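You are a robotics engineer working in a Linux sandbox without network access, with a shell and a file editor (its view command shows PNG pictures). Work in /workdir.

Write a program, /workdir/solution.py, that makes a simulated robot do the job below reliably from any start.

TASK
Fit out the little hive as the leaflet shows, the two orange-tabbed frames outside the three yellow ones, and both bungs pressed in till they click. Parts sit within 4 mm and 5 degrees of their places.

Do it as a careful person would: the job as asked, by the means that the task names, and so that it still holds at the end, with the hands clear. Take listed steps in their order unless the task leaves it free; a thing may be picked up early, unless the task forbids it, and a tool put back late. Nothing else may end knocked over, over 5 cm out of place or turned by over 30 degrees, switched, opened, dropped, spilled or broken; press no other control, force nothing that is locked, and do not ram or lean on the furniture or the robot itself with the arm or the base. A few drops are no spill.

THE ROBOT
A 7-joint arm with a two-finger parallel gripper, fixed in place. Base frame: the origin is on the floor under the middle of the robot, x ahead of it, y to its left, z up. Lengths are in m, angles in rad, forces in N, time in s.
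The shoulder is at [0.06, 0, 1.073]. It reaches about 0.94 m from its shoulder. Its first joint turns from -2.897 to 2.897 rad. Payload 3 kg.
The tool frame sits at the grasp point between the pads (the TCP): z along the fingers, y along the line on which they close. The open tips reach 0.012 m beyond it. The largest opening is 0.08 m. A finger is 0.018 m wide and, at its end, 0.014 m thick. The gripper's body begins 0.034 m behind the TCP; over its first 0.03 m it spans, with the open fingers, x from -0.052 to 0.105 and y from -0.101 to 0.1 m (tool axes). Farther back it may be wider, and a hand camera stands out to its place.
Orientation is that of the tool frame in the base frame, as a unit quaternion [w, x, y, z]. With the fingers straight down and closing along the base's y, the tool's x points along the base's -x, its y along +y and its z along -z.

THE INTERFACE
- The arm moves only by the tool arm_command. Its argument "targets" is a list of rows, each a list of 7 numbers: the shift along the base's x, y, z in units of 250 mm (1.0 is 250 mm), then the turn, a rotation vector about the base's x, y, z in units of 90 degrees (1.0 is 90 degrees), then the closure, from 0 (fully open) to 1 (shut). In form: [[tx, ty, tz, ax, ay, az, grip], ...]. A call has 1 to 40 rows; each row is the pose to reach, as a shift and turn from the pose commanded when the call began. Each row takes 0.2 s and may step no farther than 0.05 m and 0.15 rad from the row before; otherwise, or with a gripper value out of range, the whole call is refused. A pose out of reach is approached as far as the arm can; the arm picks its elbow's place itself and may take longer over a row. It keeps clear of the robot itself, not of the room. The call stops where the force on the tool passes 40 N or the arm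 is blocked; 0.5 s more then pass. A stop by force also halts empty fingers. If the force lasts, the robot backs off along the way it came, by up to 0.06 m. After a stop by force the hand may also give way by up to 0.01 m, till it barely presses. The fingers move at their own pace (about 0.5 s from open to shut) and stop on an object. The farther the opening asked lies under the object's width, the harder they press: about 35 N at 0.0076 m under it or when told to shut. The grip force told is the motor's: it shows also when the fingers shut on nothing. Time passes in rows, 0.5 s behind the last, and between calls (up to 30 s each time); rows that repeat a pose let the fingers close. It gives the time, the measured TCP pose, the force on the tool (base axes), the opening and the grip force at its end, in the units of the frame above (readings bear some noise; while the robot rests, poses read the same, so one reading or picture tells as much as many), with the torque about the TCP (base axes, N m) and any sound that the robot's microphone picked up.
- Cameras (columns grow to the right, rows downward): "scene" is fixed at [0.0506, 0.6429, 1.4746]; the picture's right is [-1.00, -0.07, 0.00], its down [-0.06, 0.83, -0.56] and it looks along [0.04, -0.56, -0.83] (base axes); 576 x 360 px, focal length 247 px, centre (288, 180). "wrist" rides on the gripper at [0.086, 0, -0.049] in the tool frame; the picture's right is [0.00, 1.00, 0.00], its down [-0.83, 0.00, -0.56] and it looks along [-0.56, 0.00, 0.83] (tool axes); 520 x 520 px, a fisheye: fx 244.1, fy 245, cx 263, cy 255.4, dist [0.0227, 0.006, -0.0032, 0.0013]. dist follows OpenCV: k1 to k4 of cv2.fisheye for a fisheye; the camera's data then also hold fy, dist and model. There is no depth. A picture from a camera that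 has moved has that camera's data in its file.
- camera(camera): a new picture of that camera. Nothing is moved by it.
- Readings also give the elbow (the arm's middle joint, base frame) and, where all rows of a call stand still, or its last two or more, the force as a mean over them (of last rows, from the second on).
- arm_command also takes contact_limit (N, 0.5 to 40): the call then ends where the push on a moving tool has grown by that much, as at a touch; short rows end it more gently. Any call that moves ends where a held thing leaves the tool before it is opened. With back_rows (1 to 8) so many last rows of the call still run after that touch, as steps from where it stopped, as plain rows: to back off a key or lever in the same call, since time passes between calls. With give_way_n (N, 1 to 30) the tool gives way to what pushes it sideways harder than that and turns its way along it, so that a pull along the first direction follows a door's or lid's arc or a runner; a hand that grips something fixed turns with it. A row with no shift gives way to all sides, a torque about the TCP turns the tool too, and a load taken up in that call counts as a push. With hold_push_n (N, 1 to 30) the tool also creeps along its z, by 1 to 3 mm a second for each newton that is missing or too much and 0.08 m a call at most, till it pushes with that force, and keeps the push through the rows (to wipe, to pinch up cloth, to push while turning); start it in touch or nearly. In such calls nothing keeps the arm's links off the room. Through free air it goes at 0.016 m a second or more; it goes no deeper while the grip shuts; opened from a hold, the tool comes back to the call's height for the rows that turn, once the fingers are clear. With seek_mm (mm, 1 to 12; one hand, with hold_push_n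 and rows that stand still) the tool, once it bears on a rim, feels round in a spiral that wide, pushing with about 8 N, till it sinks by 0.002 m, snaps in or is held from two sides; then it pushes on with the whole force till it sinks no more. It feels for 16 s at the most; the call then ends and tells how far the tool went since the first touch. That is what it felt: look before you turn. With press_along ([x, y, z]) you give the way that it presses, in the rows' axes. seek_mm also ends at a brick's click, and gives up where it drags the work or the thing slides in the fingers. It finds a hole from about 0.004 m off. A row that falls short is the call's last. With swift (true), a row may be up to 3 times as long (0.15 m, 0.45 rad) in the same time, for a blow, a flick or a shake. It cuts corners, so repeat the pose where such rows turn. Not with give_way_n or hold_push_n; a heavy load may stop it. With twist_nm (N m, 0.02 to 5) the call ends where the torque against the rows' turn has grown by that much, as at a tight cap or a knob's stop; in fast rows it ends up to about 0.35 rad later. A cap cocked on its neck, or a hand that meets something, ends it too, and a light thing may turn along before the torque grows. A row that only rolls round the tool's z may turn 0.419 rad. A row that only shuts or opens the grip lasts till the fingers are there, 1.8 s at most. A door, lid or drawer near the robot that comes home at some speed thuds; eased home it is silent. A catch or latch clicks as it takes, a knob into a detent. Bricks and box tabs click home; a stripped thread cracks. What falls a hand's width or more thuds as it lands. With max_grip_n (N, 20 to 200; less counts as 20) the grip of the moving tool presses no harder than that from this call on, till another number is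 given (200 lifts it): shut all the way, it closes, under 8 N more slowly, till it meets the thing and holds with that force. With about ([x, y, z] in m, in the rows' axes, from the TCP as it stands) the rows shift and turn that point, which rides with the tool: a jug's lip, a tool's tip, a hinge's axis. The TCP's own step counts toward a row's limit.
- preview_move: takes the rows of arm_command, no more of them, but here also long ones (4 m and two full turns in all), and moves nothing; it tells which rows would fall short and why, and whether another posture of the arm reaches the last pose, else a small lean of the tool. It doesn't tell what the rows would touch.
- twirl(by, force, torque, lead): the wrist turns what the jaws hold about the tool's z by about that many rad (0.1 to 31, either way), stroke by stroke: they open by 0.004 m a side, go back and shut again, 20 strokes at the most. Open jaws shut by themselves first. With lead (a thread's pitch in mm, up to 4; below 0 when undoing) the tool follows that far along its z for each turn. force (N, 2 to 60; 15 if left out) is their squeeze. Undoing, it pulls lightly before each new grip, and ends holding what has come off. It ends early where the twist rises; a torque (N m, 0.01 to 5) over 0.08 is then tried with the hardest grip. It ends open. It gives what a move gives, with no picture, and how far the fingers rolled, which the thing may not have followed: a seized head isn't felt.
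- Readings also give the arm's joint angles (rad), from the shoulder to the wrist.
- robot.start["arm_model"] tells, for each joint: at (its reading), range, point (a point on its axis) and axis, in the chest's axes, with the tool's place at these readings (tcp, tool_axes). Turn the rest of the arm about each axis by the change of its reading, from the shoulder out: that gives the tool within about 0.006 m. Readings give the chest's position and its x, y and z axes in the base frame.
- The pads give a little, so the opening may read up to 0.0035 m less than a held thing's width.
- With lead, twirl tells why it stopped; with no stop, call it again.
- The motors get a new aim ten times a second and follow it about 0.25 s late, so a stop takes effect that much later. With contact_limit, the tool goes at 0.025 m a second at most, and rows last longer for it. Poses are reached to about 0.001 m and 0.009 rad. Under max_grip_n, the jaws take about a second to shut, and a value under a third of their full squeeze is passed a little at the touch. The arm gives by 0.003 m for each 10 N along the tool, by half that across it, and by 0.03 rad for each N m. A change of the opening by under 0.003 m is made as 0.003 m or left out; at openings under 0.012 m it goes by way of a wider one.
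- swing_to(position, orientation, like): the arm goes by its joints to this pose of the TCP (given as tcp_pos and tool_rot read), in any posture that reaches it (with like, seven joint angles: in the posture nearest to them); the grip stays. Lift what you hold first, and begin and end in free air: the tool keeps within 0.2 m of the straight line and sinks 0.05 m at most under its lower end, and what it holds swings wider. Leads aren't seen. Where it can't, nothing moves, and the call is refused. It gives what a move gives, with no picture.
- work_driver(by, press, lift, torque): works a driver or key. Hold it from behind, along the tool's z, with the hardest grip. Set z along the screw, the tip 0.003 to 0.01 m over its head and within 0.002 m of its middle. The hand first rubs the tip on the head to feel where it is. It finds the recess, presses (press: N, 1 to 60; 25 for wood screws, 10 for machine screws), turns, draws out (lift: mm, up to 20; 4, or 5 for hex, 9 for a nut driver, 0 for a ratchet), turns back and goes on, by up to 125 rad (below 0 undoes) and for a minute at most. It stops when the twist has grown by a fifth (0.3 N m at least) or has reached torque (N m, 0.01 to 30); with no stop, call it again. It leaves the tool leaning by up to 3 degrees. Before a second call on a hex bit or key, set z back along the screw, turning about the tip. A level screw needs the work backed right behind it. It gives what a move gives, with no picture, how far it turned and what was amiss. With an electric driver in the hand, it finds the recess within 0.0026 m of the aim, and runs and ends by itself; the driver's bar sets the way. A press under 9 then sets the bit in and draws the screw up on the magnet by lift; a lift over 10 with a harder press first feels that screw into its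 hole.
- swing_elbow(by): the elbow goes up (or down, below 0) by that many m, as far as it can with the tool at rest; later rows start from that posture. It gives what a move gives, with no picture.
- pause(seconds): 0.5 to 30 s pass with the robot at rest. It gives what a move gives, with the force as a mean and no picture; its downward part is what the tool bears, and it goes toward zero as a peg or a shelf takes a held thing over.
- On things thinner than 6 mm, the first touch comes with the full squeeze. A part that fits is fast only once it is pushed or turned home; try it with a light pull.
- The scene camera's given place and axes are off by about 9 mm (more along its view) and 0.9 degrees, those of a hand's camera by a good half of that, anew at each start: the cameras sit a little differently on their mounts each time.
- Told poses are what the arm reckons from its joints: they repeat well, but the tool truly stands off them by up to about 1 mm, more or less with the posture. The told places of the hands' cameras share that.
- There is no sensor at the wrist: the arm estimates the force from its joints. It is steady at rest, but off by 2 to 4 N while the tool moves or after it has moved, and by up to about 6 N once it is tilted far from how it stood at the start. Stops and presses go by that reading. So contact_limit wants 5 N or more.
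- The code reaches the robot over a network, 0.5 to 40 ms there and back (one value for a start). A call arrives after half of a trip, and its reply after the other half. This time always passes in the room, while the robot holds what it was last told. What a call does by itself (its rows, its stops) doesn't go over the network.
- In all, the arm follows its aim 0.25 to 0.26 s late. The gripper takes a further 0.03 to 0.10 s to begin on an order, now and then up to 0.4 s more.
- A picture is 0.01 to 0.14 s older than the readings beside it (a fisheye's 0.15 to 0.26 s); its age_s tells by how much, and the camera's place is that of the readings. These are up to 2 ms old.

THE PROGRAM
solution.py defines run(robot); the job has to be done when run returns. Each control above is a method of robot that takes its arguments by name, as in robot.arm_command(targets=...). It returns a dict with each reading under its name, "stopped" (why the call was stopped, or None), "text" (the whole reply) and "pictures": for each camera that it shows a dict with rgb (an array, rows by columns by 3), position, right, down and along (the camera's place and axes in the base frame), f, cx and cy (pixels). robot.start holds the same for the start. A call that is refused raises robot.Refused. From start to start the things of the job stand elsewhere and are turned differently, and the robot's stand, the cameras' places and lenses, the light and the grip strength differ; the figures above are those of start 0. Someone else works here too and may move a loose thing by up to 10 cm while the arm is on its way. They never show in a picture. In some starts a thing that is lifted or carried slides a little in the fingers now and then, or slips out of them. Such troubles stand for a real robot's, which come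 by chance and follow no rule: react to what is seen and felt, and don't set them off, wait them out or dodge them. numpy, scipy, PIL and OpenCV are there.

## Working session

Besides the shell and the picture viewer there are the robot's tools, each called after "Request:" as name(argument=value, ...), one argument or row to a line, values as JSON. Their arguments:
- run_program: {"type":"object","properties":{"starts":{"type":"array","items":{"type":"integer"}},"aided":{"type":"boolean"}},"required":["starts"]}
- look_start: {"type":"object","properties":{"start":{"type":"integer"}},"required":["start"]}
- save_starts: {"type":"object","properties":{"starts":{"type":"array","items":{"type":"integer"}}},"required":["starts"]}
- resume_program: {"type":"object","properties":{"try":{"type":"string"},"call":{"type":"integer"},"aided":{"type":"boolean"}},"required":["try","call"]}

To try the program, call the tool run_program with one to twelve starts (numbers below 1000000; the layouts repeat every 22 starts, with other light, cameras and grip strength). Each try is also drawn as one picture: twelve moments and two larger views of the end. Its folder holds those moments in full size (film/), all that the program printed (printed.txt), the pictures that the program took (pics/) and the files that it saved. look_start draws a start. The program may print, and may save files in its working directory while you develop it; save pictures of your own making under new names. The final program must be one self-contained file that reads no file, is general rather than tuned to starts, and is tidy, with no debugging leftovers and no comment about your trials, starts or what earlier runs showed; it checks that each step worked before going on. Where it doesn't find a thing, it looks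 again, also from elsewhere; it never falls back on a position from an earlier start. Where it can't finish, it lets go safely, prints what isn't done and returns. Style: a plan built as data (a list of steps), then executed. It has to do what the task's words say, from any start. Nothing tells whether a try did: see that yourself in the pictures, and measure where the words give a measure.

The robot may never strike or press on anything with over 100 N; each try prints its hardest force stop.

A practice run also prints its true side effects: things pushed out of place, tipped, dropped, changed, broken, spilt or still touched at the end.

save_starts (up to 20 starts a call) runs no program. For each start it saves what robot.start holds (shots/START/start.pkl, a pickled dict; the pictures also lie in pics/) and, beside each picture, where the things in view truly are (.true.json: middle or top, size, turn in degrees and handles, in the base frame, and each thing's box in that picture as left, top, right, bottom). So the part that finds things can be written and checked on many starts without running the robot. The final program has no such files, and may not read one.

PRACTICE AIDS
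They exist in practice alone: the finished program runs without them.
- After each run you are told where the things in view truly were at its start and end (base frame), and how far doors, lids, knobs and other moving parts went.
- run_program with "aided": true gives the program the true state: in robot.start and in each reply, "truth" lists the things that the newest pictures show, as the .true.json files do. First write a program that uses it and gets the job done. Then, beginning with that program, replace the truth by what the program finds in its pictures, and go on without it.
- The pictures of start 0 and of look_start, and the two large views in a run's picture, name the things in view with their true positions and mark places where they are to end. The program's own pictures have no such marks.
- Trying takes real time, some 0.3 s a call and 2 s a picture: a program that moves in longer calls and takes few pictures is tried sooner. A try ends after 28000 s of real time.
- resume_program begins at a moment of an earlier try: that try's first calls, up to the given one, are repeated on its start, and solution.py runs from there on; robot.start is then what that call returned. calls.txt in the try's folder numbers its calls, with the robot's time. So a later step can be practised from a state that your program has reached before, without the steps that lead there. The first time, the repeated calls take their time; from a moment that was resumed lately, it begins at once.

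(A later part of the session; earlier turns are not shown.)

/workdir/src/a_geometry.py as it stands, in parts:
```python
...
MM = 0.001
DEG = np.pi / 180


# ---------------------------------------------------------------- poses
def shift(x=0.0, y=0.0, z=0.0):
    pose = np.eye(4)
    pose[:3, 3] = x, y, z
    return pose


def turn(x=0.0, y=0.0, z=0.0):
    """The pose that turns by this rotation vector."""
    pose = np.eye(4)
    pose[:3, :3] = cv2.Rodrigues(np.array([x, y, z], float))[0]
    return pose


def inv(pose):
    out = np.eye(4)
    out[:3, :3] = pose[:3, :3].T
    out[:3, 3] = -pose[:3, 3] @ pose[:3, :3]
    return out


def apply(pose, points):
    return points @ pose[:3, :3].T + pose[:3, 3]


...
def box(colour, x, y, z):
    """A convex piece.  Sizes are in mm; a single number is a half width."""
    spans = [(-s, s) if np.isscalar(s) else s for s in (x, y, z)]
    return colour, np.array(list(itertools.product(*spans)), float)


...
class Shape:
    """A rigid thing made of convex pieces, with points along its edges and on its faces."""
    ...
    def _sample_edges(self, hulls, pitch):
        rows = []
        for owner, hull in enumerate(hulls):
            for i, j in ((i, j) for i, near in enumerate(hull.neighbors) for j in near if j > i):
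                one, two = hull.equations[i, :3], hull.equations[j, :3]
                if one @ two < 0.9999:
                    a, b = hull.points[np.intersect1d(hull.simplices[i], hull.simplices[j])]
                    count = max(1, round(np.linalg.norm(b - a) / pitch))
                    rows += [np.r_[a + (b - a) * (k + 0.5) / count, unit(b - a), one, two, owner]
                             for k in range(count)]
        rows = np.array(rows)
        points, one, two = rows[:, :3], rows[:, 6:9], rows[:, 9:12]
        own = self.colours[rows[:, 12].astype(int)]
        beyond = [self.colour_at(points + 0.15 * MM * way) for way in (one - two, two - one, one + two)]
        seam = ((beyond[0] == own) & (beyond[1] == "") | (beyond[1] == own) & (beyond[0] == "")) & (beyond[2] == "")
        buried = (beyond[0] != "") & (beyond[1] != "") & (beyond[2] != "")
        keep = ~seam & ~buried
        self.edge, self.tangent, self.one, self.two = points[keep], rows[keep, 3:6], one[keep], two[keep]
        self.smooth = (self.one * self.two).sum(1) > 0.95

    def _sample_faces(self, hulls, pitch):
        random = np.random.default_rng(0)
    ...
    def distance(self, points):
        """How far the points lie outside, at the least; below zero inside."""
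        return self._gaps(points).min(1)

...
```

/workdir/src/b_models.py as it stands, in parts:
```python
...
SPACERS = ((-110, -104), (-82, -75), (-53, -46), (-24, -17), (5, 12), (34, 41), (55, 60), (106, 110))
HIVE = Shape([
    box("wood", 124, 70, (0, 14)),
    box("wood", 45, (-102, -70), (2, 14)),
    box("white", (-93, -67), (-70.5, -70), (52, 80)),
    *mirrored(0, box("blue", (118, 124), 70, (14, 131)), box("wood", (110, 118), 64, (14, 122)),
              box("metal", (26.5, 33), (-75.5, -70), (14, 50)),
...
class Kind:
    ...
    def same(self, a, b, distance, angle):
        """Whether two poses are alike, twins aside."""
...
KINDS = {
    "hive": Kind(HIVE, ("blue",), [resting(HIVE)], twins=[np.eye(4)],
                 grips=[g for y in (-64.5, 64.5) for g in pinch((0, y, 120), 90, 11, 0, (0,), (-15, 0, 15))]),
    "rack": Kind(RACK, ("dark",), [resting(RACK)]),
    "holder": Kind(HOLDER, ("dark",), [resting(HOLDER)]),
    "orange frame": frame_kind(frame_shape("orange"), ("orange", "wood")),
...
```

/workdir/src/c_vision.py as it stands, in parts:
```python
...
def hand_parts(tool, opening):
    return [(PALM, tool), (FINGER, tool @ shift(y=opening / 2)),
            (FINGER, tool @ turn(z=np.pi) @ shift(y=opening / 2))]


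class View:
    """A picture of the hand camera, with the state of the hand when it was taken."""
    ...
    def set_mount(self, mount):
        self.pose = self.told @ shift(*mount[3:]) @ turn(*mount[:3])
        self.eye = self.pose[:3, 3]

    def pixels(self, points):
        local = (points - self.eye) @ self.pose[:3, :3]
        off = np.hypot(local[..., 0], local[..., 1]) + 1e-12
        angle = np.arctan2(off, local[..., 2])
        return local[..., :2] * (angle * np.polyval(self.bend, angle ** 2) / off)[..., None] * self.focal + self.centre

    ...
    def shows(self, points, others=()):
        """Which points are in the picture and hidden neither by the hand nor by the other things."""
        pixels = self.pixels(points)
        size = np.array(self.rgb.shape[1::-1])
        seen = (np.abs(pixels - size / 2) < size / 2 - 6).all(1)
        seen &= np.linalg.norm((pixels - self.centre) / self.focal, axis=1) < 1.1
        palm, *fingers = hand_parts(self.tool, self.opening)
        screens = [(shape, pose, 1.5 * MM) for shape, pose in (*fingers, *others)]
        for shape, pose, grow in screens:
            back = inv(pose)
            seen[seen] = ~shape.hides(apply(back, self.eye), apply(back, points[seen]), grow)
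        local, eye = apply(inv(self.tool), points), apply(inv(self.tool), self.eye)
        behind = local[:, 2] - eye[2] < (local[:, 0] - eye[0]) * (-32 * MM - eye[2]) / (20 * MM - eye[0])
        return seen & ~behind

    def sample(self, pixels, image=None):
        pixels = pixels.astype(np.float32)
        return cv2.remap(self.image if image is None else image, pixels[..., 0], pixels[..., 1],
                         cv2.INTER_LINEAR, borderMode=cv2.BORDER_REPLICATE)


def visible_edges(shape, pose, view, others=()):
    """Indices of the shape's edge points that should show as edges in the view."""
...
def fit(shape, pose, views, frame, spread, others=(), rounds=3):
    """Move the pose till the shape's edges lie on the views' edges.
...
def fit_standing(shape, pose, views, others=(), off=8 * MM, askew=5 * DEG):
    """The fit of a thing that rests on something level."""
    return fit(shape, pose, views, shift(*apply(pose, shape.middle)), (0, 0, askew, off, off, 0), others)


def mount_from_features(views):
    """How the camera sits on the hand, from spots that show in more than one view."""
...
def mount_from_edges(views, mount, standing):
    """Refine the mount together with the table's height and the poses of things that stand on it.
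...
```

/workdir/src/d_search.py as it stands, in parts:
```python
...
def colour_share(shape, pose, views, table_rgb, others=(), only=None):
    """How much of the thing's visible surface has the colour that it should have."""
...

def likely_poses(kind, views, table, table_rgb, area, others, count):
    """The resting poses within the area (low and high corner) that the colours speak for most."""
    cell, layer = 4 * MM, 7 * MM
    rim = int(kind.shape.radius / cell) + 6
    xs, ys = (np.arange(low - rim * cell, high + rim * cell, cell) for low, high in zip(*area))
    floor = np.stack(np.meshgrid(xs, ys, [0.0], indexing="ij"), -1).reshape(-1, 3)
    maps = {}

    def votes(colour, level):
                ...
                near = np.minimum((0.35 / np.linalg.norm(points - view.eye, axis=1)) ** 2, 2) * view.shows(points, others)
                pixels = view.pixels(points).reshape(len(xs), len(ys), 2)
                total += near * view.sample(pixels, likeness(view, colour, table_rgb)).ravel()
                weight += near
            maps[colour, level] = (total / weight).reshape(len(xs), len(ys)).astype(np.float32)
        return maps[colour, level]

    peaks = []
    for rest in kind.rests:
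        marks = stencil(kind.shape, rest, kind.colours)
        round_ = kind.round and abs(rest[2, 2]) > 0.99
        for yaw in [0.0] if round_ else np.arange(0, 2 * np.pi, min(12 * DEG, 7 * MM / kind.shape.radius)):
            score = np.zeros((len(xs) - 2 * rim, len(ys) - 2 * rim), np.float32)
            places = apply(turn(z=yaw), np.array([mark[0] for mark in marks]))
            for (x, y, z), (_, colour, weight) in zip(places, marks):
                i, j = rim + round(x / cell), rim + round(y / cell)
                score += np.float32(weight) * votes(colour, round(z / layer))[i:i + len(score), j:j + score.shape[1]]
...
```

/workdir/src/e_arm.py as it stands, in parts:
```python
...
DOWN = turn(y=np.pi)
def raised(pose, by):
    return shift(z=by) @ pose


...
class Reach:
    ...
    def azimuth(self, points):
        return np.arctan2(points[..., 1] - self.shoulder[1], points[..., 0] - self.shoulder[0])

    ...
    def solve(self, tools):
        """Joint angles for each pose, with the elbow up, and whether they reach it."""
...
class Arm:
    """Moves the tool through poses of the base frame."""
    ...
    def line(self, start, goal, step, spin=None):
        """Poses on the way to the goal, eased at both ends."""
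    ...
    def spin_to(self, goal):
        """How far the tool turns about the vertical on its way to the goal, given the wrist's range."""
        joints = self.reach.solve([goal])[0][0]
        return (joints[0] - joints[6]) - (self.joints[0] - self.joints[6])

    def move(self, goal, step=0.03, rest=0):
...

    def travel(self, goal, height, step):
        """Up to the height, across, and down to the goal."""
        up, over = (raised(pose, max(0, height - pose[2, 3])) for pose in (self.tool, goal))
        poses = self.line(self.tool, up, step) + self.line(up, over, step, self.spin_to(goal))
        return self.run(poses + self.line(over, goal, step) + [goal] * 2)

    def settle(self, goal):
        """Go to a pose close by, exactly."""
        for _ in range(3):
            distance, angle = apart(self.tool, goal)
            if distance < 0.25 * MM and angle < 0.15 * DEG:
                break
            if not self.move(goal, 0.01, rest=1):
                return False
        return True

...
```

```bash
cd /workdir; python3 - <<'E'
s=open('src/e_arm.py').read()
s=s.replace('''        joints = self.reach.solve([goal])[0][0]
        return (joints[0] - joints[6]) - (self.joints[0] - self.joints[6])
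''','''        swing = self.reach.azimuth(goal[:3, 3]) - self.reach.azimuth(self.tool[:3, 3])
        return swing - (self.reach.solve([goal])[0][0, 6] - self.joints[6])
''')
a=s.index("    def travel(");b=s.index("    def settle(")
s=s[:a]+'''    def travel(self, goal, level, load, step):
        """Up, across and down to the goal.  On the way across, the load (points of the tool's frame) is above the level."""
        spin = self.spin_to(goal)
        hang = max(-(load @ pose[2, :3]).min() for pose in [self.tool, *self.line(self.tool, goal, 0.1, spin)])
        up, over = (raised(pose, max(0, level + hang - pose[2, 3])) for pose in (self.tool, goal))
        return self.run(self.line(self.tool, up, step) + self.line(up, over, step, spin)
                        + self.line(over, goal, step) + [goal] * 2)

'''+s[b:]
open('src/e_arm.py','w').write(s)
s=open('src/c_vision.py').read()
s=s.replace("screens = [(shape, pose, 1.5 * MM) for shape, pose in (*fingers, *others)]","screens = [(*finger, 1.5 * MM) for finger in fingers] + [(*other, 0.5 * MM) for other in others]")
s=s.replace("palm, *fingers = hand_parts","_, *fingers = hand_parts")
open('src/c_vision.py','w').write(s)
s=open('src/b_models.py').read()
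s=s.replace('''HIVE = Shape([
    box("wood", 124, 70, (0, 14)),
    box("wood", 45, (-102, -70), (2, 14)),
    box("white", (-93, -67), (-70.5, -70), (52, 80)),
''','''FRONT_PIECES = [box("wood", 45, (-102, -70), (2, 14)), box("white", (-93, -67), (-70.5, -70), (52, 80))]
HIVE_FRONT = Shape(FRONT_PIECES)
HIVE_BLOCK = Shape([box("blue", 123, 69, (0, 130))], pitch=20)
HIVE = Shape([
    box("wood", 124, 70, (0, 14)), *FRONT_PIECES,
''')
open('src/b_models.py','w').write(s)
E
cat > src/f_bench.py <<'E'
# ---------------------------------------------------------------- what is on the bench

KIT = {"hive": 1, "crown board": 1, "roof": 1, "orange frame": 2, "yellow frame": 3, "grid": 1, "rack": 1,
       "feeder": 1, "float": 1, "bung": 2, "holder": 1, "gate": 1}
WORK_AREA = np.array([(0.3, -0.42), (0.98, 0.8)])
BENCH_HEIGHT = 0.74
# Where the tool goes to overlook the bench: x, y, height over the bench, yaw and lean away from the camera.
OUTLOOKS = [(0.58, -0.2, 0.3, -20, 20), (0.62, 0.0, 0.3, 0, 15), (0.74, -0.08, 0.3, 150, 10),
            (0.7, 0.26, 0.32, 175, 10), (0.56, 0.42, 0.28, 100, 15), (0.55, 0.5, 0.28, 35, 10),
            (0.58, 0.26, 0.3, 15, 15), (0.52, 0.12, 0.24, -70, 10)]
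MORE_OUTLOOKS = [(0.5, -0.3, 0.22, -90, 20), (0.76, -0.24, 0.25, 90, 15), (0.8, 0.1, 0.27, 170, 20),
                 (0.7, 0.44, 0.3, 150, 20), (0.48, 0.6, 0.24, 60, 20), (0.45, 0.3, 0.22, 30, 25)]


class Trouble(Exception):
    """Something did not go as meant; the message says what."""


@dataclass(eq=False)
class Thing:
    name: str
    pose: np.ndarray
    fitted: bool = False

    @property
    def kind(self):
        return KINDS[self.name]

    @property
    def shape(self):
        return self.kind.shape

    @property
    def middle(self):
        return apply(self.pose, self.shape.middle)


def gap(one, two):
    """The clearance between two placed shapes, up to 40 mm."""
    (a, pose_a), (b, pose_b) = one, two
    least = 40 * MM
    if np.linalg.norm(apply(pose_a, a.middle) - apply(pose_b, b.middle)) < a.radius + b.radius + least:
        b_in_a = inv(pose_a) @ pose_b
        for shape, points in ((a, apply(b_in_a, b.outline)), (b, apply(inv(b_in_a), a.corners))):
            points = points[((points > shape.low - least) & (points < shape.high + least)).all(1)]
            least = min(least, shape.distance(points).min(initial=least))
    return least


class Bench:
    """The things on the bench, and the looking that keeps their poses true."""

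    def __init__(self, arm):
        self.arm = arm
        self.things = []
        self.mount = np.zeros(6)
        self.table, self.table_rgb = BENCH_HEIGHT, None
        self.ground = None

    def named(self, name):
        return [thing for thing in self.things if thing.name == name]

    @property
    def hive(self):
        return self.named("hive")[0]

    def others(self, *leave_out):
        return [(thing.shape, thing.pose) for thing in self.things if thing not in leave_out]

    def top(self, *leave_out):
        """The height of the tallest thing."""
        return max([apply(pose, shape.corners)[:, 2].max() for shape, pose in self.others(*leave_out)]
                   + [self.table + HIVE.high[2]])

    def room(self, parts, *leave_out):
        """The clearance of placed shapes to the things."""
        return min([gap(part, other) for part in parts for other in self.others(*leave_out)] + [40 * MM])

    def over_table(self, parts):
        return min(apply(pose, shape.corners)[:, 2].min() for shape, pose in parts) - self.table

    def on_ground(self, shape, pose, overhang=0.0):
        """Whether the shape stands within the part of the bench that was seen to bear things."""
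        return (apply(pose, shape.corners)[:, :2] @ self.ground[:, :2].T + self.ground[:, 2]).max() < overhang

    def go_to(self, tool, load=(), step=0.045):
        """Travel above all things."""
        points = np.vstack([apply(pose, shape.corners) for shape, pose in [*hand_parts(np.eye(4), 0.08), *load]])
        return self.arm.travel(tool, self.top() + 20 * MM, points, step)

    def look(self):
        picture = self.arm.robot.camera(camera="wrist")["pictures"]["wrist"]
        return View(picture, self.arm.tool, self.arm.opening, self.mount)

    def overlook(self, outlooks):
        views = []
        self.arm.asked = 0.08
        for x, y, height, yaw, lean in outlooks:
            self.go_to(shift(x, y, self.table + height) @ turn(z=yaw * DEG) @ turn(y=lean * DEG) @ DOWN)
            views.append(self.look())
        return views

    def survey(self):
        """Calibrate the camera and find everything."""
        views = self.overlook(OUTLOOKS)
        self.take_stock(views)
        if self.missing():
            self.find_missing(views + self.overlook(MORE_OUTLOOKS))
        if not self.named("hive"):
            raise Trouble("the hive is not to be seen")
        feet = np.vstack([apply(pose, shape.corners)[:, :2] for shape, pose in self.others()])
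        self.ground = ConvexHull(feet).equations

    def take_stock(self, views):
        self.mount = mount_from_features(views)
        for view in views:
            view.set_mount(self.mount)
        spots = np.array([(x, y, self.table) for x in np.arange(0.5, 0.85, 0.01) for y in np.arange(-0.15, 0.45, 0.01)])
        self.table_rgb = np.median(np.vstack([v.sample(v.pixels(spots[v.shows(spots)])[None])[0] for v in views]), 0)
        self.find_missing(views, ["hive"])
        if self.things:
            hive = self.hive
            hive.pose = fit(HIVE, hive.pose, views, hive.pose, (0, 0, DEG, 2 * MM, 2 * MM, 6 * MM))[0]
            self.table = hive.pose[2, 3]
            self.find_missing(views, ["crown board", "roof"])
            self.mount, poses = mount_from_edges(views, self.mount, self.others())
            for thing, pose in zip(self.things, poses):
                thing.pose = pose
            self.table = hive.pose[2, 3]
        self.find_missing(views)

    def missing(self):
        return [name for name, count in KIT.items() if len(self.named(name)) < count]

    def find_missing(self, views, names=None, area=WORK_AREA, fallen=False):
        for name in names or self.missing():
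            kind, wanted = KINDS[name], KIT[name] - len(self.named(name))
            screens = [(HIVE_BLOCK, hive.pose) for hive in self.named("hive")]
            rests = kind.rests + (kind.fallen if fallen else [])
            guesses = likely_poses(kind, rests, views, self.table, self.table_rgb, area, screens, 3 + 2 * wanted)
            found = sorted((self.judge(name, pose, views) for pose in guesses), key=lambda pair: -pair[0])
            log(name, [round(q, 2) for q, _ in found]) #DEV
            for quality, pose in found:
                if quality > 0.2 and len(self.named(name)) < KIT[name] and self.room([(kind.shape, pose)]) > -3 * MM \
                        and not any(kind.same(pose, twin.pose, 15 * MM, np.pi) for twin in self.named(name)):
                    self.things.append(Thing(name, self.facing(pose, views) if name == "hive" else pose))

    def judge(self, name, pose, views, *leave_out):
        """Fit a resting thing of that name near the pose.  Returns how well it is seen there, and the pose."""
        kind, others = KINDS[name], self.others(*leave_out)
        others = [other for other in others if gap(other, (kind.shape, pose)) > -6 * MM]
        middle = apply(pose, kind.shape.middle)
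        views = sorted(views, key=lambda v: -len(visible_edges(kind.shape, pose, v, others)) / np.linalg.norm(v.eye - middle))[:4]
        askew = 0 if kind.round and abs(pose[2, 2]) > 0.99 else 6 * DEG
        pose, edges = fit_standing(kind.shape, pose, views, others, 6 * MM, askew)
        return edges * self.colour(kind, pose, views, others), pose

    def colour(self, kind, pose, views, others):
        return min(colour_share(kind.shape, pose, views, self.table_rgb, others, [c]) for c in kind.colours)

    def facing(self, pose, views):
        """Of the hive's two ways round, the one whose landing board and label are there."""
        def evidence(way):
            front = colour_share(HIVE_FRONT, way, views, self.table_rgb, [(HIVE_BLOCK, way)])
            way, edges = fit_standing(HIVE, way, views, (), 2 * MM, DEG)
            log("front", front, edges) #DEV
            return edges + 0.3 * front, way
        return max(map(evidence, (pose, pose @ turn(z=np.pi))), key=lambda pair: pair[0])[1]


E
python3 - <<'E'
s=open('/workdir/src/a_geometry.py').read()
s=s.replace("        self.smooth = (self.one * self.two).sum(1) > 0.95\n","        self.smooth = (self.one * self.two).sum(1) > 0.95\n        self.outline = np.vstack([self.corners, self.edge])\n")
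s=s.replace("DEG = np.pi / 180\n",'''DEG = np.pi / 180
def log(*a): print(*[np.round(x, 2) if isinstance(x, (float, np.floating, np.ndarray)) else x for x in a], flush=True) #DEV
''')
open('/workdir/src/a_geometry.py','w').write(s)
s=open('/workdir/src/d_search.py').read()
s=s.replace("def likely_poses(kind, views,","def likely_poses(kind, rests, views,").replace("for rest in kind.rests:","for rest in rests:")
open('/workdir/src/d_search.py','w').write(s)
E
cat > dev/build.py <<'E'
import glob,sys
src=''.join(open(f).read() for f in sorted(glob.glob('/workdir/src/*.py')))
if 'final' in sys.argv: src=''.join(l for l in src.splitlines(True) if not l.rstrip().endswith('#DEV'))
for a in sys.argv[1:]:
    if a.endswith('.py'): src+='\n\n'+open(a).read()
open('/workdir/solution.py','w').write(src.rstrip()+'\n')
compile(src,'solution.py','exec');print(len(src.splitlines()),'lines')
E
cat > /tmp/r.py <<'E'
def run(robot):
    import pickle
    b=Bench(Arm(robot)); b.overlook(OUTLOOKS+MORE_OUTLOOKS); log(b.arm.joints)
E
python3 dev/build.py /tmp/r.py
```

```text
978 lines
```

Request:
run_program(
  starts=[12,16,20,21,1,7,11,8],
)

```text
start 12: the program ran to its end; ended at 60 s after 28 calls; force stops 0; side effects: none; picture: runs/012_start12/film.png
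truly, at the start (base frame, m): hive box middle [0.779, 0.223, 0.805], turned 94.0 degrees; full comb frame middle [0.755, -0.074, 0.797], turned -90.0 degrees; wax sheet frame middle [0.755, 0.04, 0.797], turned -90.0 degrees; wax sheet frame middle [0.755, -0.036, 0.797], turned -90.0 degrees; wax sheet frame middle [0.755, -0.15, 0.797], turned -90.0 degrees; full comb frame middle [0.755, -0.112, 0.797], turned -90.0 degrees; queen excluder grid middle [0.755, 0.002, 0.794], turned -90.0 degrees; green feeder middle [0.609, 0.084, 0.766], turned 21.0 degrees; cork float middle [0.586, -0.056, 0.763], turned 67.0 degrees; entrance gate middle [0.492, 0.143, 0.749], turned -2.0 degrees; crown board middle [0.574, 0.568, 0.754], turned 86.0 degrees; hive roof middle [0.764, 0.51, 0.777], turned -96.0 degrees; red bung middle [0.579, 0.207, 0.751], turned -78.0 degrees; red bung middle [0.58, 0.267, 0.751], turned 165.0 degrees
truly, at the end (base frame, m): hive box middle [0.779, 0.223, 0.805], turned 94.0 degrees; full comb frame middle [0.755, -0.074, 0.797], turned -90.0 degrees; wax sheet frame middle [0.755, 0.04, 0.797], turned -90.0 degrees; wax sheet frame middle [0.755, -0.036, 0.797], turned -90.0 degrees; wax sheet frame middle [0.755, -0.15, 0.797], turned -90.0 degrees; full comb frame middle [0.755, -0.112, 0.797], turned -90.0 degrees; queen excluder grid middle [0.755, 0.002, 0.794], turned -90.0 degrees; green feeder middle [0.609, 0.084, 0.766], turned 21.0 degrees; cork float middle [0.586, -0.056, 0.763], turned 67.0 degrees; entrance gate middle [0.492, 0.143, 0.749], turned -2.0 degrees; crown board middle [0.574, 0.568, 0.754], turned 86.0 degrees; hive roof middle [0.764, 0.51, 0.777], turned -96.0 degrees; red bung middle [0.579, 0.207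, 0.751], turned -78.0 degrees; red bung middle [0.58, 0.267, 0.751], turned 165.0 degrees
[ 0.81  0.22 -0.18  2.04  0.09  1.32  0.06]

start 16: the program ran to its end; ended at 59 s after 28 calls; force stops 0; side effects: none; picture: runs/012_start16/film.png
truly, at the start (base frame, m): hive box middle [0.675, 0.208, 0.805], turned -173.0 degrees; full comb frame middle [0.705, -0.074, 0.797], turned -90.0 degrees; wax sheet frame middle [0.705, 0.04, 0.797], turned -90.0 degrees; wax sheet frame middle [0.705, -0.036, 0.797], turned -90.0 degrees; wax sheet frame middle [0.705, -0.15, 0.797], turned -90.0 degrees; full comb frame middle [0.705, -0.112, 0.797], turned -90.0 degrees; queen excluder grid middle [0.705, 0.002, 0.794], turned -90.0 degrees; green feeder middle [0.538, -0.006, 0.766], turned 45.0 degrees; cork float middle [0.52, -0.189, 0.763], turned -74.0 degrees; entrance gate middle [0.453, 0.386, 0.752], turned 61.0 degrees; crown board middle [0.497, 0.562, 0.754], turned -90.0 degrees; hive roof middle [0.699, 0.584, 0.777], turned -73.0 degrees; red bung middle [0.481, 0.271, 0.751], turned 5.0 degrees; red bung middle [0.698, 0.394, 0.751], turned -18.0 degrees
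truly, at the end (base frame, m): hive box middle [0.675, 0.208, 0.805], turned -173.0 degrees; full comb frame middle [0.705, -0.074, 0.797], turned -90.0 degrees; wax sheet frame middle [0.705, 0.04, 0.797], turned -90.0 degrees; wax sheet frame middle [0.705, -0.036, 0.797], turned -90.0 degrees; wax sheet frame middle [0.705, -0.15, 0.797], turned -90.0 degrees; full comb frame middle [0.705, -0.112, 0.797], turned -90.0 degrees; queen excluder grid middle [0.705, 0.002, 0.794], turned -90.0 degrees; green feeder middle [0.538, -0.006, 0.766], turned 45.0 degrees; cork float middle [0.52, -0.189, 0.763], turned -74.0 degrees; entrance gate middle [0.453, 0.386, 0.752], turned 61.0 degrees; crown board middle [0.497, 0.562, 0.754], turned -90.0 degrees; hive roof middle [0.699, 0.584, 0.777], turned -73.0 degrees; red bung middle [0.481, 0.271, 0.751], turned 5.0 degrees; red bung middle [0.698, 0.394, 0.751], turned -18.0 degrees
[ 0.86  0.22 -0.23  2.04  0.1   1.32  0.05]

start 20: the program ran to its end; ended at 60 s after 28 calls; force stops 0; side effects: none; picture: runs/012_start20/film.png
truly, at the start (base frame, m): hive box middle [0.559, 0.344, 0.805], turned 86.0 degrees; full comb frame middle [0.655, 0.026, 0.797], turned -90.0 degrees; wax sheet frame middle [0.655, 0.14, 0.797], turned -90.0 degrees; wax sheet frame middle [0.655, 0.064, 0.797], turned -90.0 degrees; wax sheet frame middle [0.655, -0.05, 0.797], turned -90.0 degrees; full comb frame middle [0.655, -0.012, 0.797], turned -90.0 degrees; queen excluder grid middle [0.655, 0.102, 0.794], turned -90.0 degrees; green feeder middle [0.512, 0.126, 0.766], turned -110.0 degrees; cork float middle [0.512, 0.018, 0.763], turned 0.0 degrees; entrance gate middle [0.384, 0.082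, 0.752], turned 29.0 degrees; crown board middle [0.479, 0.706, 0.754], turned -84.0 degrees; hive roof middle [0.68, 0.656, 0.777], turned -101.0 degrees; red bung middle [0.463, 0.53, 0.751], turned -51.0 degrees; red bung middle [0.707, 0.336, 0.751], turned 93.0 degrees
truly, at the end (base frame, m): hive box middle [0.559, 0.344, 0.805], turned 86.0 degrees; full comb frame middle [0.655, 0.026, 0.797], turned -90.0 degrees; wax sheet frame middle [0.655, 0.14, 0.797], turned -90.0 degrees; wax sheet frame middle [0.655, 0.064, 0.797], turned -90.0 degrees; wax sheet frame middle [0.655, -0.05, 0.797], turned -90.0 degrees; full comb frame middle [0.655, -0.012, 0.797], turned -90.0 degrees; queen excluder grid middle [0.655, 0.102, 0.794], turned -90.0 degrees; green feeder middle [0.512, 0.126, 0.766], turned -110.0 degrees; cork float middle [0.512, 0.018, 0.763], turned 0.0 degrees; entrance gate middle [0.384, 0.082, 0.752], turned 29.0 degrees; crown board middle [0.479, 0.706, 0.754], turned -84.0 degrees; hive roof middle [0.68, 0.656, 0.777], turned -101.0 degrees; red bung middle [0.463, 0.53, 0.751], turned -51.0 degrees; red bung middle [0.707, 0.336, 0.751], turned 93.0 degrees
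[ 0.87  0.22 -0.24  2.04  0.1   1.32  0.05]

start 21: the program ran to its end; ended at 59 s after 28 calls; force stops 0; side effects: none; picture: runs/012_start21/film.png
truly, at the start (base frame, m): hive box middle [0.625, 0.302, 0.805], turned 95.0 degrees; full comb frame middle [0.655, -0.024, 0.797], turned -90.0 degrees; wax sheet frame middle [0.655, 0.09, 0.797], turned -90.0 degrees; wax sheet frame middle [0.655, 0.014, 0.797], turned -90.0 degrees; wax sheet frame middle [0.655, -0.1, 0.797], turned -90.0 degrees; full comb frame middle [0.655, -0.062, 0.797], turned -90.0 degrees; queen excluder grid middle [0.655, 0.052, 0.794], turned -90.0 degrees; green feeder middle [0.491, -0.099, 0.766], turned -21.0 degrees; cork float middle [0.619, -0.176, 0.763], turned 126.0 degrees; entrance gate middle [0.479, 0.237, 0.751], turned -139.0 degrees; crown board middle [0.446, 0.622, 0.754], turned -91.0 degrees; hive roof middle [0.64, 0.598, 0.777], turned -88.0 degrees; red bung middle [0.435, 0.338, 0.751], turned -95.0 degrees; red bung middle [0.475, 0.063, 0.751], turned 90.0 degrees
truly, at the end (base frame, m): hive box middle [0.625, 0.302, 0.805], turned 95.0 degrees; full comb frame middle [0.655, -0.024, 0.797], turned -90.0 degrees; wax sheet frame middle [0.655, 0.09, 0.797], turned -90.0 degrees; wax sheet frame middle [0.655, 0.014, 0.797], turned -90.0 degrees; wax sheet frame middle [0.655, -0.1, 0.797], turned -90.0 degrees; full comb frame middle [0.655, -0.062, 0.797], turned -90.0 degrees; queen excluder grid middle [0.655, 0.052, 0.794], turned -90.0 degrees; green feeder middle [0.491, -0.099, 0.766], turned -21.0 degrees; cork float middle [0.619, -0.176, 0.763], turned 126.0 degrees; entrance gate middle [0.479, 0.237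, 0.751], turned -139.0 degrees; crown board middle [0.446, 0.622, 0.754], turned -91.0 degrees; hive roof middle [0.64, 0.598, 0.777], turned -88.0 degrees; red bung middle [0.435, 0.338, 0.751], turned -95.0 degrees; red bung middle [0.475, 0.063, 0.751], turned 90.0 degrees
[ 0.78  0.22 -0.15  2.04  0.08  1.32  0.07]

start 1: the program ran to its end; ended at 60 s after 28 calls; force stops 0; side effects: none; picture: runs/012_start1/film.png
truly, at the start (base frame, m): hive box middle [0.711, 0.224, 0.805], turned -88.0 degrees; full comb frame middle [0.705, -0.124, 0.797], turned -90.0 degrees; wax sheet frame middle [0.705, -0.01, 0.797], turned -90.0 degrees; wax sheet frame middle [0.705, -0.086, 0.797], turned -90.0 degrees; wax sheet frame middle [0.705, -0.2, 0.797], turned -90.0 degrees; full comb frame middle [0.705, -0.162, 0.797], turned -90.0 degrees; queen excluder grid middle [0.705, -0.048, 0.794], turned -90.0 degrees; green feeder middle [0.525, -0.04, 0.766], turned -90.0 degrees; cork float middle [0.582, -0.214, 0.763], turned 106.0 degrees; entrance gate middle [0.557, 0.034, 0.752], turned -26.0 degrees; crown board middle [0.516, 0.54, 0.754], turned -82.0 degrees; hive roof middle [0.703, 0.519, 0.777], turned -87.0 degrees; red bung middle [0.478, 0.221, 0.751], turned 95.0 degrees; red bung middle [0.675, 0.042, 0.751], turned -69.0 degrees
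truly, at the end (base frame, m): hive box middle [0.711, 0.224, 0.805], turned -88.0 degrees; full comb frame middle [0.705, -0.124, 0.797], turned -90.0 degrees; wax sheet frame middle [0.705, -0.01, 0.797], turned -90.0 degrees; wax sheet frame middle [0.705, -0.086, 0.797], turned -90.0 degrees; wax sheet frame middle [0.705, -0.2, 0.797], turned -90.0 degrees; full comb frame middle [0.705, -0.162, 0.797], turned -90.0 degrees; queen excluder grid middle [0.705, -0.048, 0.794], turned -90.0 degrees; green feeder middle [0.525, -0.04, 0.766], turned -90.0 degrees; cork float middle [0.582, -0.214, 0.763], turned 106.0 degrees; entrance gate middle [0.557, 0.034, 0.752], turned -26.0 degrees; crown board middle [0.516, 0.54, 0.754], turned -82.0 degrees; hive roof middle [0.703, 0.519, 0.777], turned -87.0 degrees; red bung middle [0.478, 0.221, 0.751], turned 95.0 degrees; red bung middle [0.675, 0.042, 0.751], turned -69.0 degrees
[ 0.91  0.23 -0.29  2.03  0.11  1.33  0.04]

start 7: the program ran to its end; ended at 59 s after 28 calls; force stops 0; side effects: none; picture: runs/012_start7/film.png
truly, at the start (base frame, m): hive box middle [0.731, 0.205, 0.805], turned -83.0 degrees; full comb frame middle [0.705, -0.074, 0.797], turned -90.0 degrees; wax sheet frame middle [0.705, 0.04, 0.797], turned -90.0 degrees; wax sheet frame middle [0.705, -0.036, 0.797], turned -90.0 degrees; wax sheet frame middle [0.705, -0.15, 0.797], turned -90.0 degrees; full comb frame middle [0.705, -0.112, 0.797], turned -90.0 degrees; queen excluder grid middle [0.705, 0.002, 0.794], turned -90.0 degrees; green feeder middle [0.524, 0.063, 0.766], turned -88.0 degrees; cork float middle [0.537, -0.067, 0.763], turned 24.0 degrees; entrance gate middle [0.488,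 0.15, 0.768], turned 84.0 degrees; crown board middle [0.548, 0.485, 0.754], turned -90.0 degrees; hive roof middle [0.745, 0.504, 0.777], turned -98.0 degrees; red bung middle [0.463, 0.304, 0.751], turned 44.0 degrees; red bung middle [0.453, -0.029, 0.751], turned -132.0 degrees
truly, at the end (base frame, m): hive box middle [0.731, 0.205, 0.805], turned -83.0 degrees; full comb frame middle [0.705, -0.074, 0.797], turned -90.0 degrees; wax sheet frame middle [0.705, 0.04, 0.797], turned -90.0 degrees; wax sheet frame middle [0.705, -0.036, 0.797], turned -90.0 degrees; wax sheet frame middle [0.705, -0.15, 0.797], turned -90.0 degrees; full comb frame middle [0.705, -0.112, 0.797], turned -90.0 degrees; queen excluder grid middle [0.705, 0.002, 0.794], turned -90.0 degrees; green feeder middle [0.524, 0.063, 0.766], turned -88.0 degrees; cork float middle [0.537, -0.067, 0.763], turned 24.0 degrees; entrance gate middle [0.488, 0.15, 0.768], turned 84.0 degrees; crown board middle [0.548, 0.485, 0.754], turned -90.0 degrees; hive roof middle [0.745, 0.504, 0.777], turned -98.0 degrees; red bung middle [0.463, 0.304, 0.751], turned 44.0 degrees; red bung middle [0.453, -0.029, 0.751], turned -132.0 degrees
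[ 0.7   0.22 -0.07  2.04  0.07  1.32  0.08]

start 11: the program ran to its end; ended at 59 s after 28 calls; force stops 0; side effects: none; picture: runs/012_start11/film.png
truly, at the start (base frame, m): hive box middle [0.812, 0.218, 0.805], turned 8.0 degrees; full comb frame middle [0.805, -0.024, 0.797], turned -90.0 degrees; wax sheet frame middle [0.805, 0.09, 0.797], turned -90.0 degrees; wax sheet frame middle [0.805, 0.014, 0.797], turned -90.0 degrees; wax sheet frame middle [0.805, -0.1, 0.797], turned -90.0 degrees; full comb frame middle [0.805, -0.062, 0.797], turned -90.0 degrees; queen excluder grid middle [0.805, 0.052, 0.794], turned -90.0 degrees; green feeder middle [0.863, -0.196, 0.766], turned 116.0 degrees; cork float middle [0.609, -0.144, 0.763], turned 152.0 degrees; entrance gate middle [0.631, 0.057, 0.752], turned -140.0 degrees; crown board middle [0.602, 0.635, 0.754], turned -90.0 degrees; hive roof middle [0.777, 0.545, 0.777], turned -90.0 degrees; red bung middle [0.616, 0.325, 0.751], turned 52.0 degrees; red bung middle [0.586, 0.256, 0.751], turned -143.0 degrees
truly, at the end (base frame, m): hive box middle [0.812, 0.218, 0.805], turned 8.0 degrees; full comb frame middle [0.805, -0.024, 0.797], turned -90.0 degrees; wax sheet frame middle [0.805, 0.09, 0.797], turned -90.0 degrees; wax sheet frame middle [0.805, 0.014, 0.797], turned -90.0 degrees; wax sheet frame middle [0.805, -0.1, 0.797], turned -90.0 degrees; full comb frame middle [0.805, -0.062, 0.797], turned -90.0 degrees; queen excluder grid middle [0.805, 0.052, 0.794], turned -90.0 degrees; cork float middle [0.609, -0.144, 0.763], turned 152.0 degrees; entrance gate middle [0.631, 0.057, 0.752], turned -140.0 degrees; crown board middle [0.602, 0.635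, 0.754], turned -90.0 degrees; hive roof middle [0.777, 0.545, 0.777], turned -90.0 degrees; red bung middle [0.616, 0.325, 0.751], turned 52.0 degrees; red bung middle [0.586, 0.256, 0.751], turned -143.0 degrees
[0.49 0.22 0.16 2.04 0.02 1.31 0.12]

start 8: the program ran to its end; ended at 58 s after 28 calls; force stops 0; side effects: none; picture: runs/012_start8/film.png
truly, at the start (base frame, m): hive box middle [0.788, 0.199, 0.805], turned -88.0 degrees; full comb frame middle [0.755, -0.124, 0.797], turned -90.0 degrees; wax sheet frame middle [0.755, -0.01, 0.797], turned -90.0 degrees; wax sheet frame middle [0.755, -0.086, 0.797], turned -90.0 degrees; wax sheet frame middle [0.755, -0.2, 0.797], turned -90.0 degrees; full comb frame middle [0.755, -0.162, 0.797], turned -90.0 degrees; queen excluder grid middle [0.755, -0.048, 0.794], turned -90.0 degrees; green feeder middle [0.644, -0.185, 0.766], turned -177.0 degrees; cork float middle [0.874, -0.314, 0.763], turned 21.0 degrees; entrance gate middle [0.59, 0.131, 0.752], turned -127.0 degrees; crown board middle [0.536, 0.39, 0.754], turned 84.0 degrees; hive roof middle [0.72, 0.547, 0.777], turned -92.0 degrees; red bung middle [0.589, 0.024, 0.751], turned -83.0 degrees; red bung middle [0.598, -0.054, 0.751], turned -111.0 degrees
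truly, at the end (base frame, m): hive box middle [0.788, 0.199, 0.805], turned -88.0 degrees; full comb frame middle [0.755, -0.124, 0.797], turned -90.0 degrees; wax sheet frame middle [0.755, -0.01, 0.797], turned -90.0 degrees; wax sheet frame middle [0.755, -0.086, 0.797], turned -90.0 degrees; wax sheet frame middle [0.755, -0.2, 0.797], turned -90.0 degrees; full comb frame middle [0.755, -0.162, 0.797], turned -90.0 degrees; queen excluder grid middle [0.755, -0.048, 0.794], turned -90.0 degrees; green feeder middle [0.644, -0.185, 0.766], turned -177.0 degrees; entrance gate middle [0.59, 0.131, 0.752], turned -127.0 degrees; crown board middle [0.536, 0.39, 0.754], turned 84.0 degrees; hive roof middle [0.72, 0.547, 0.777], turned -92.0 degrees; red bung middle [0.589, 0.024, 0.751], turned -83.0 degrees; red bung middle [0.598, -0.054, 0.751], turned -111.0 degrees
[ 0.69  0.22 -0.05  2.04  0.06  1.32  0.08]
```

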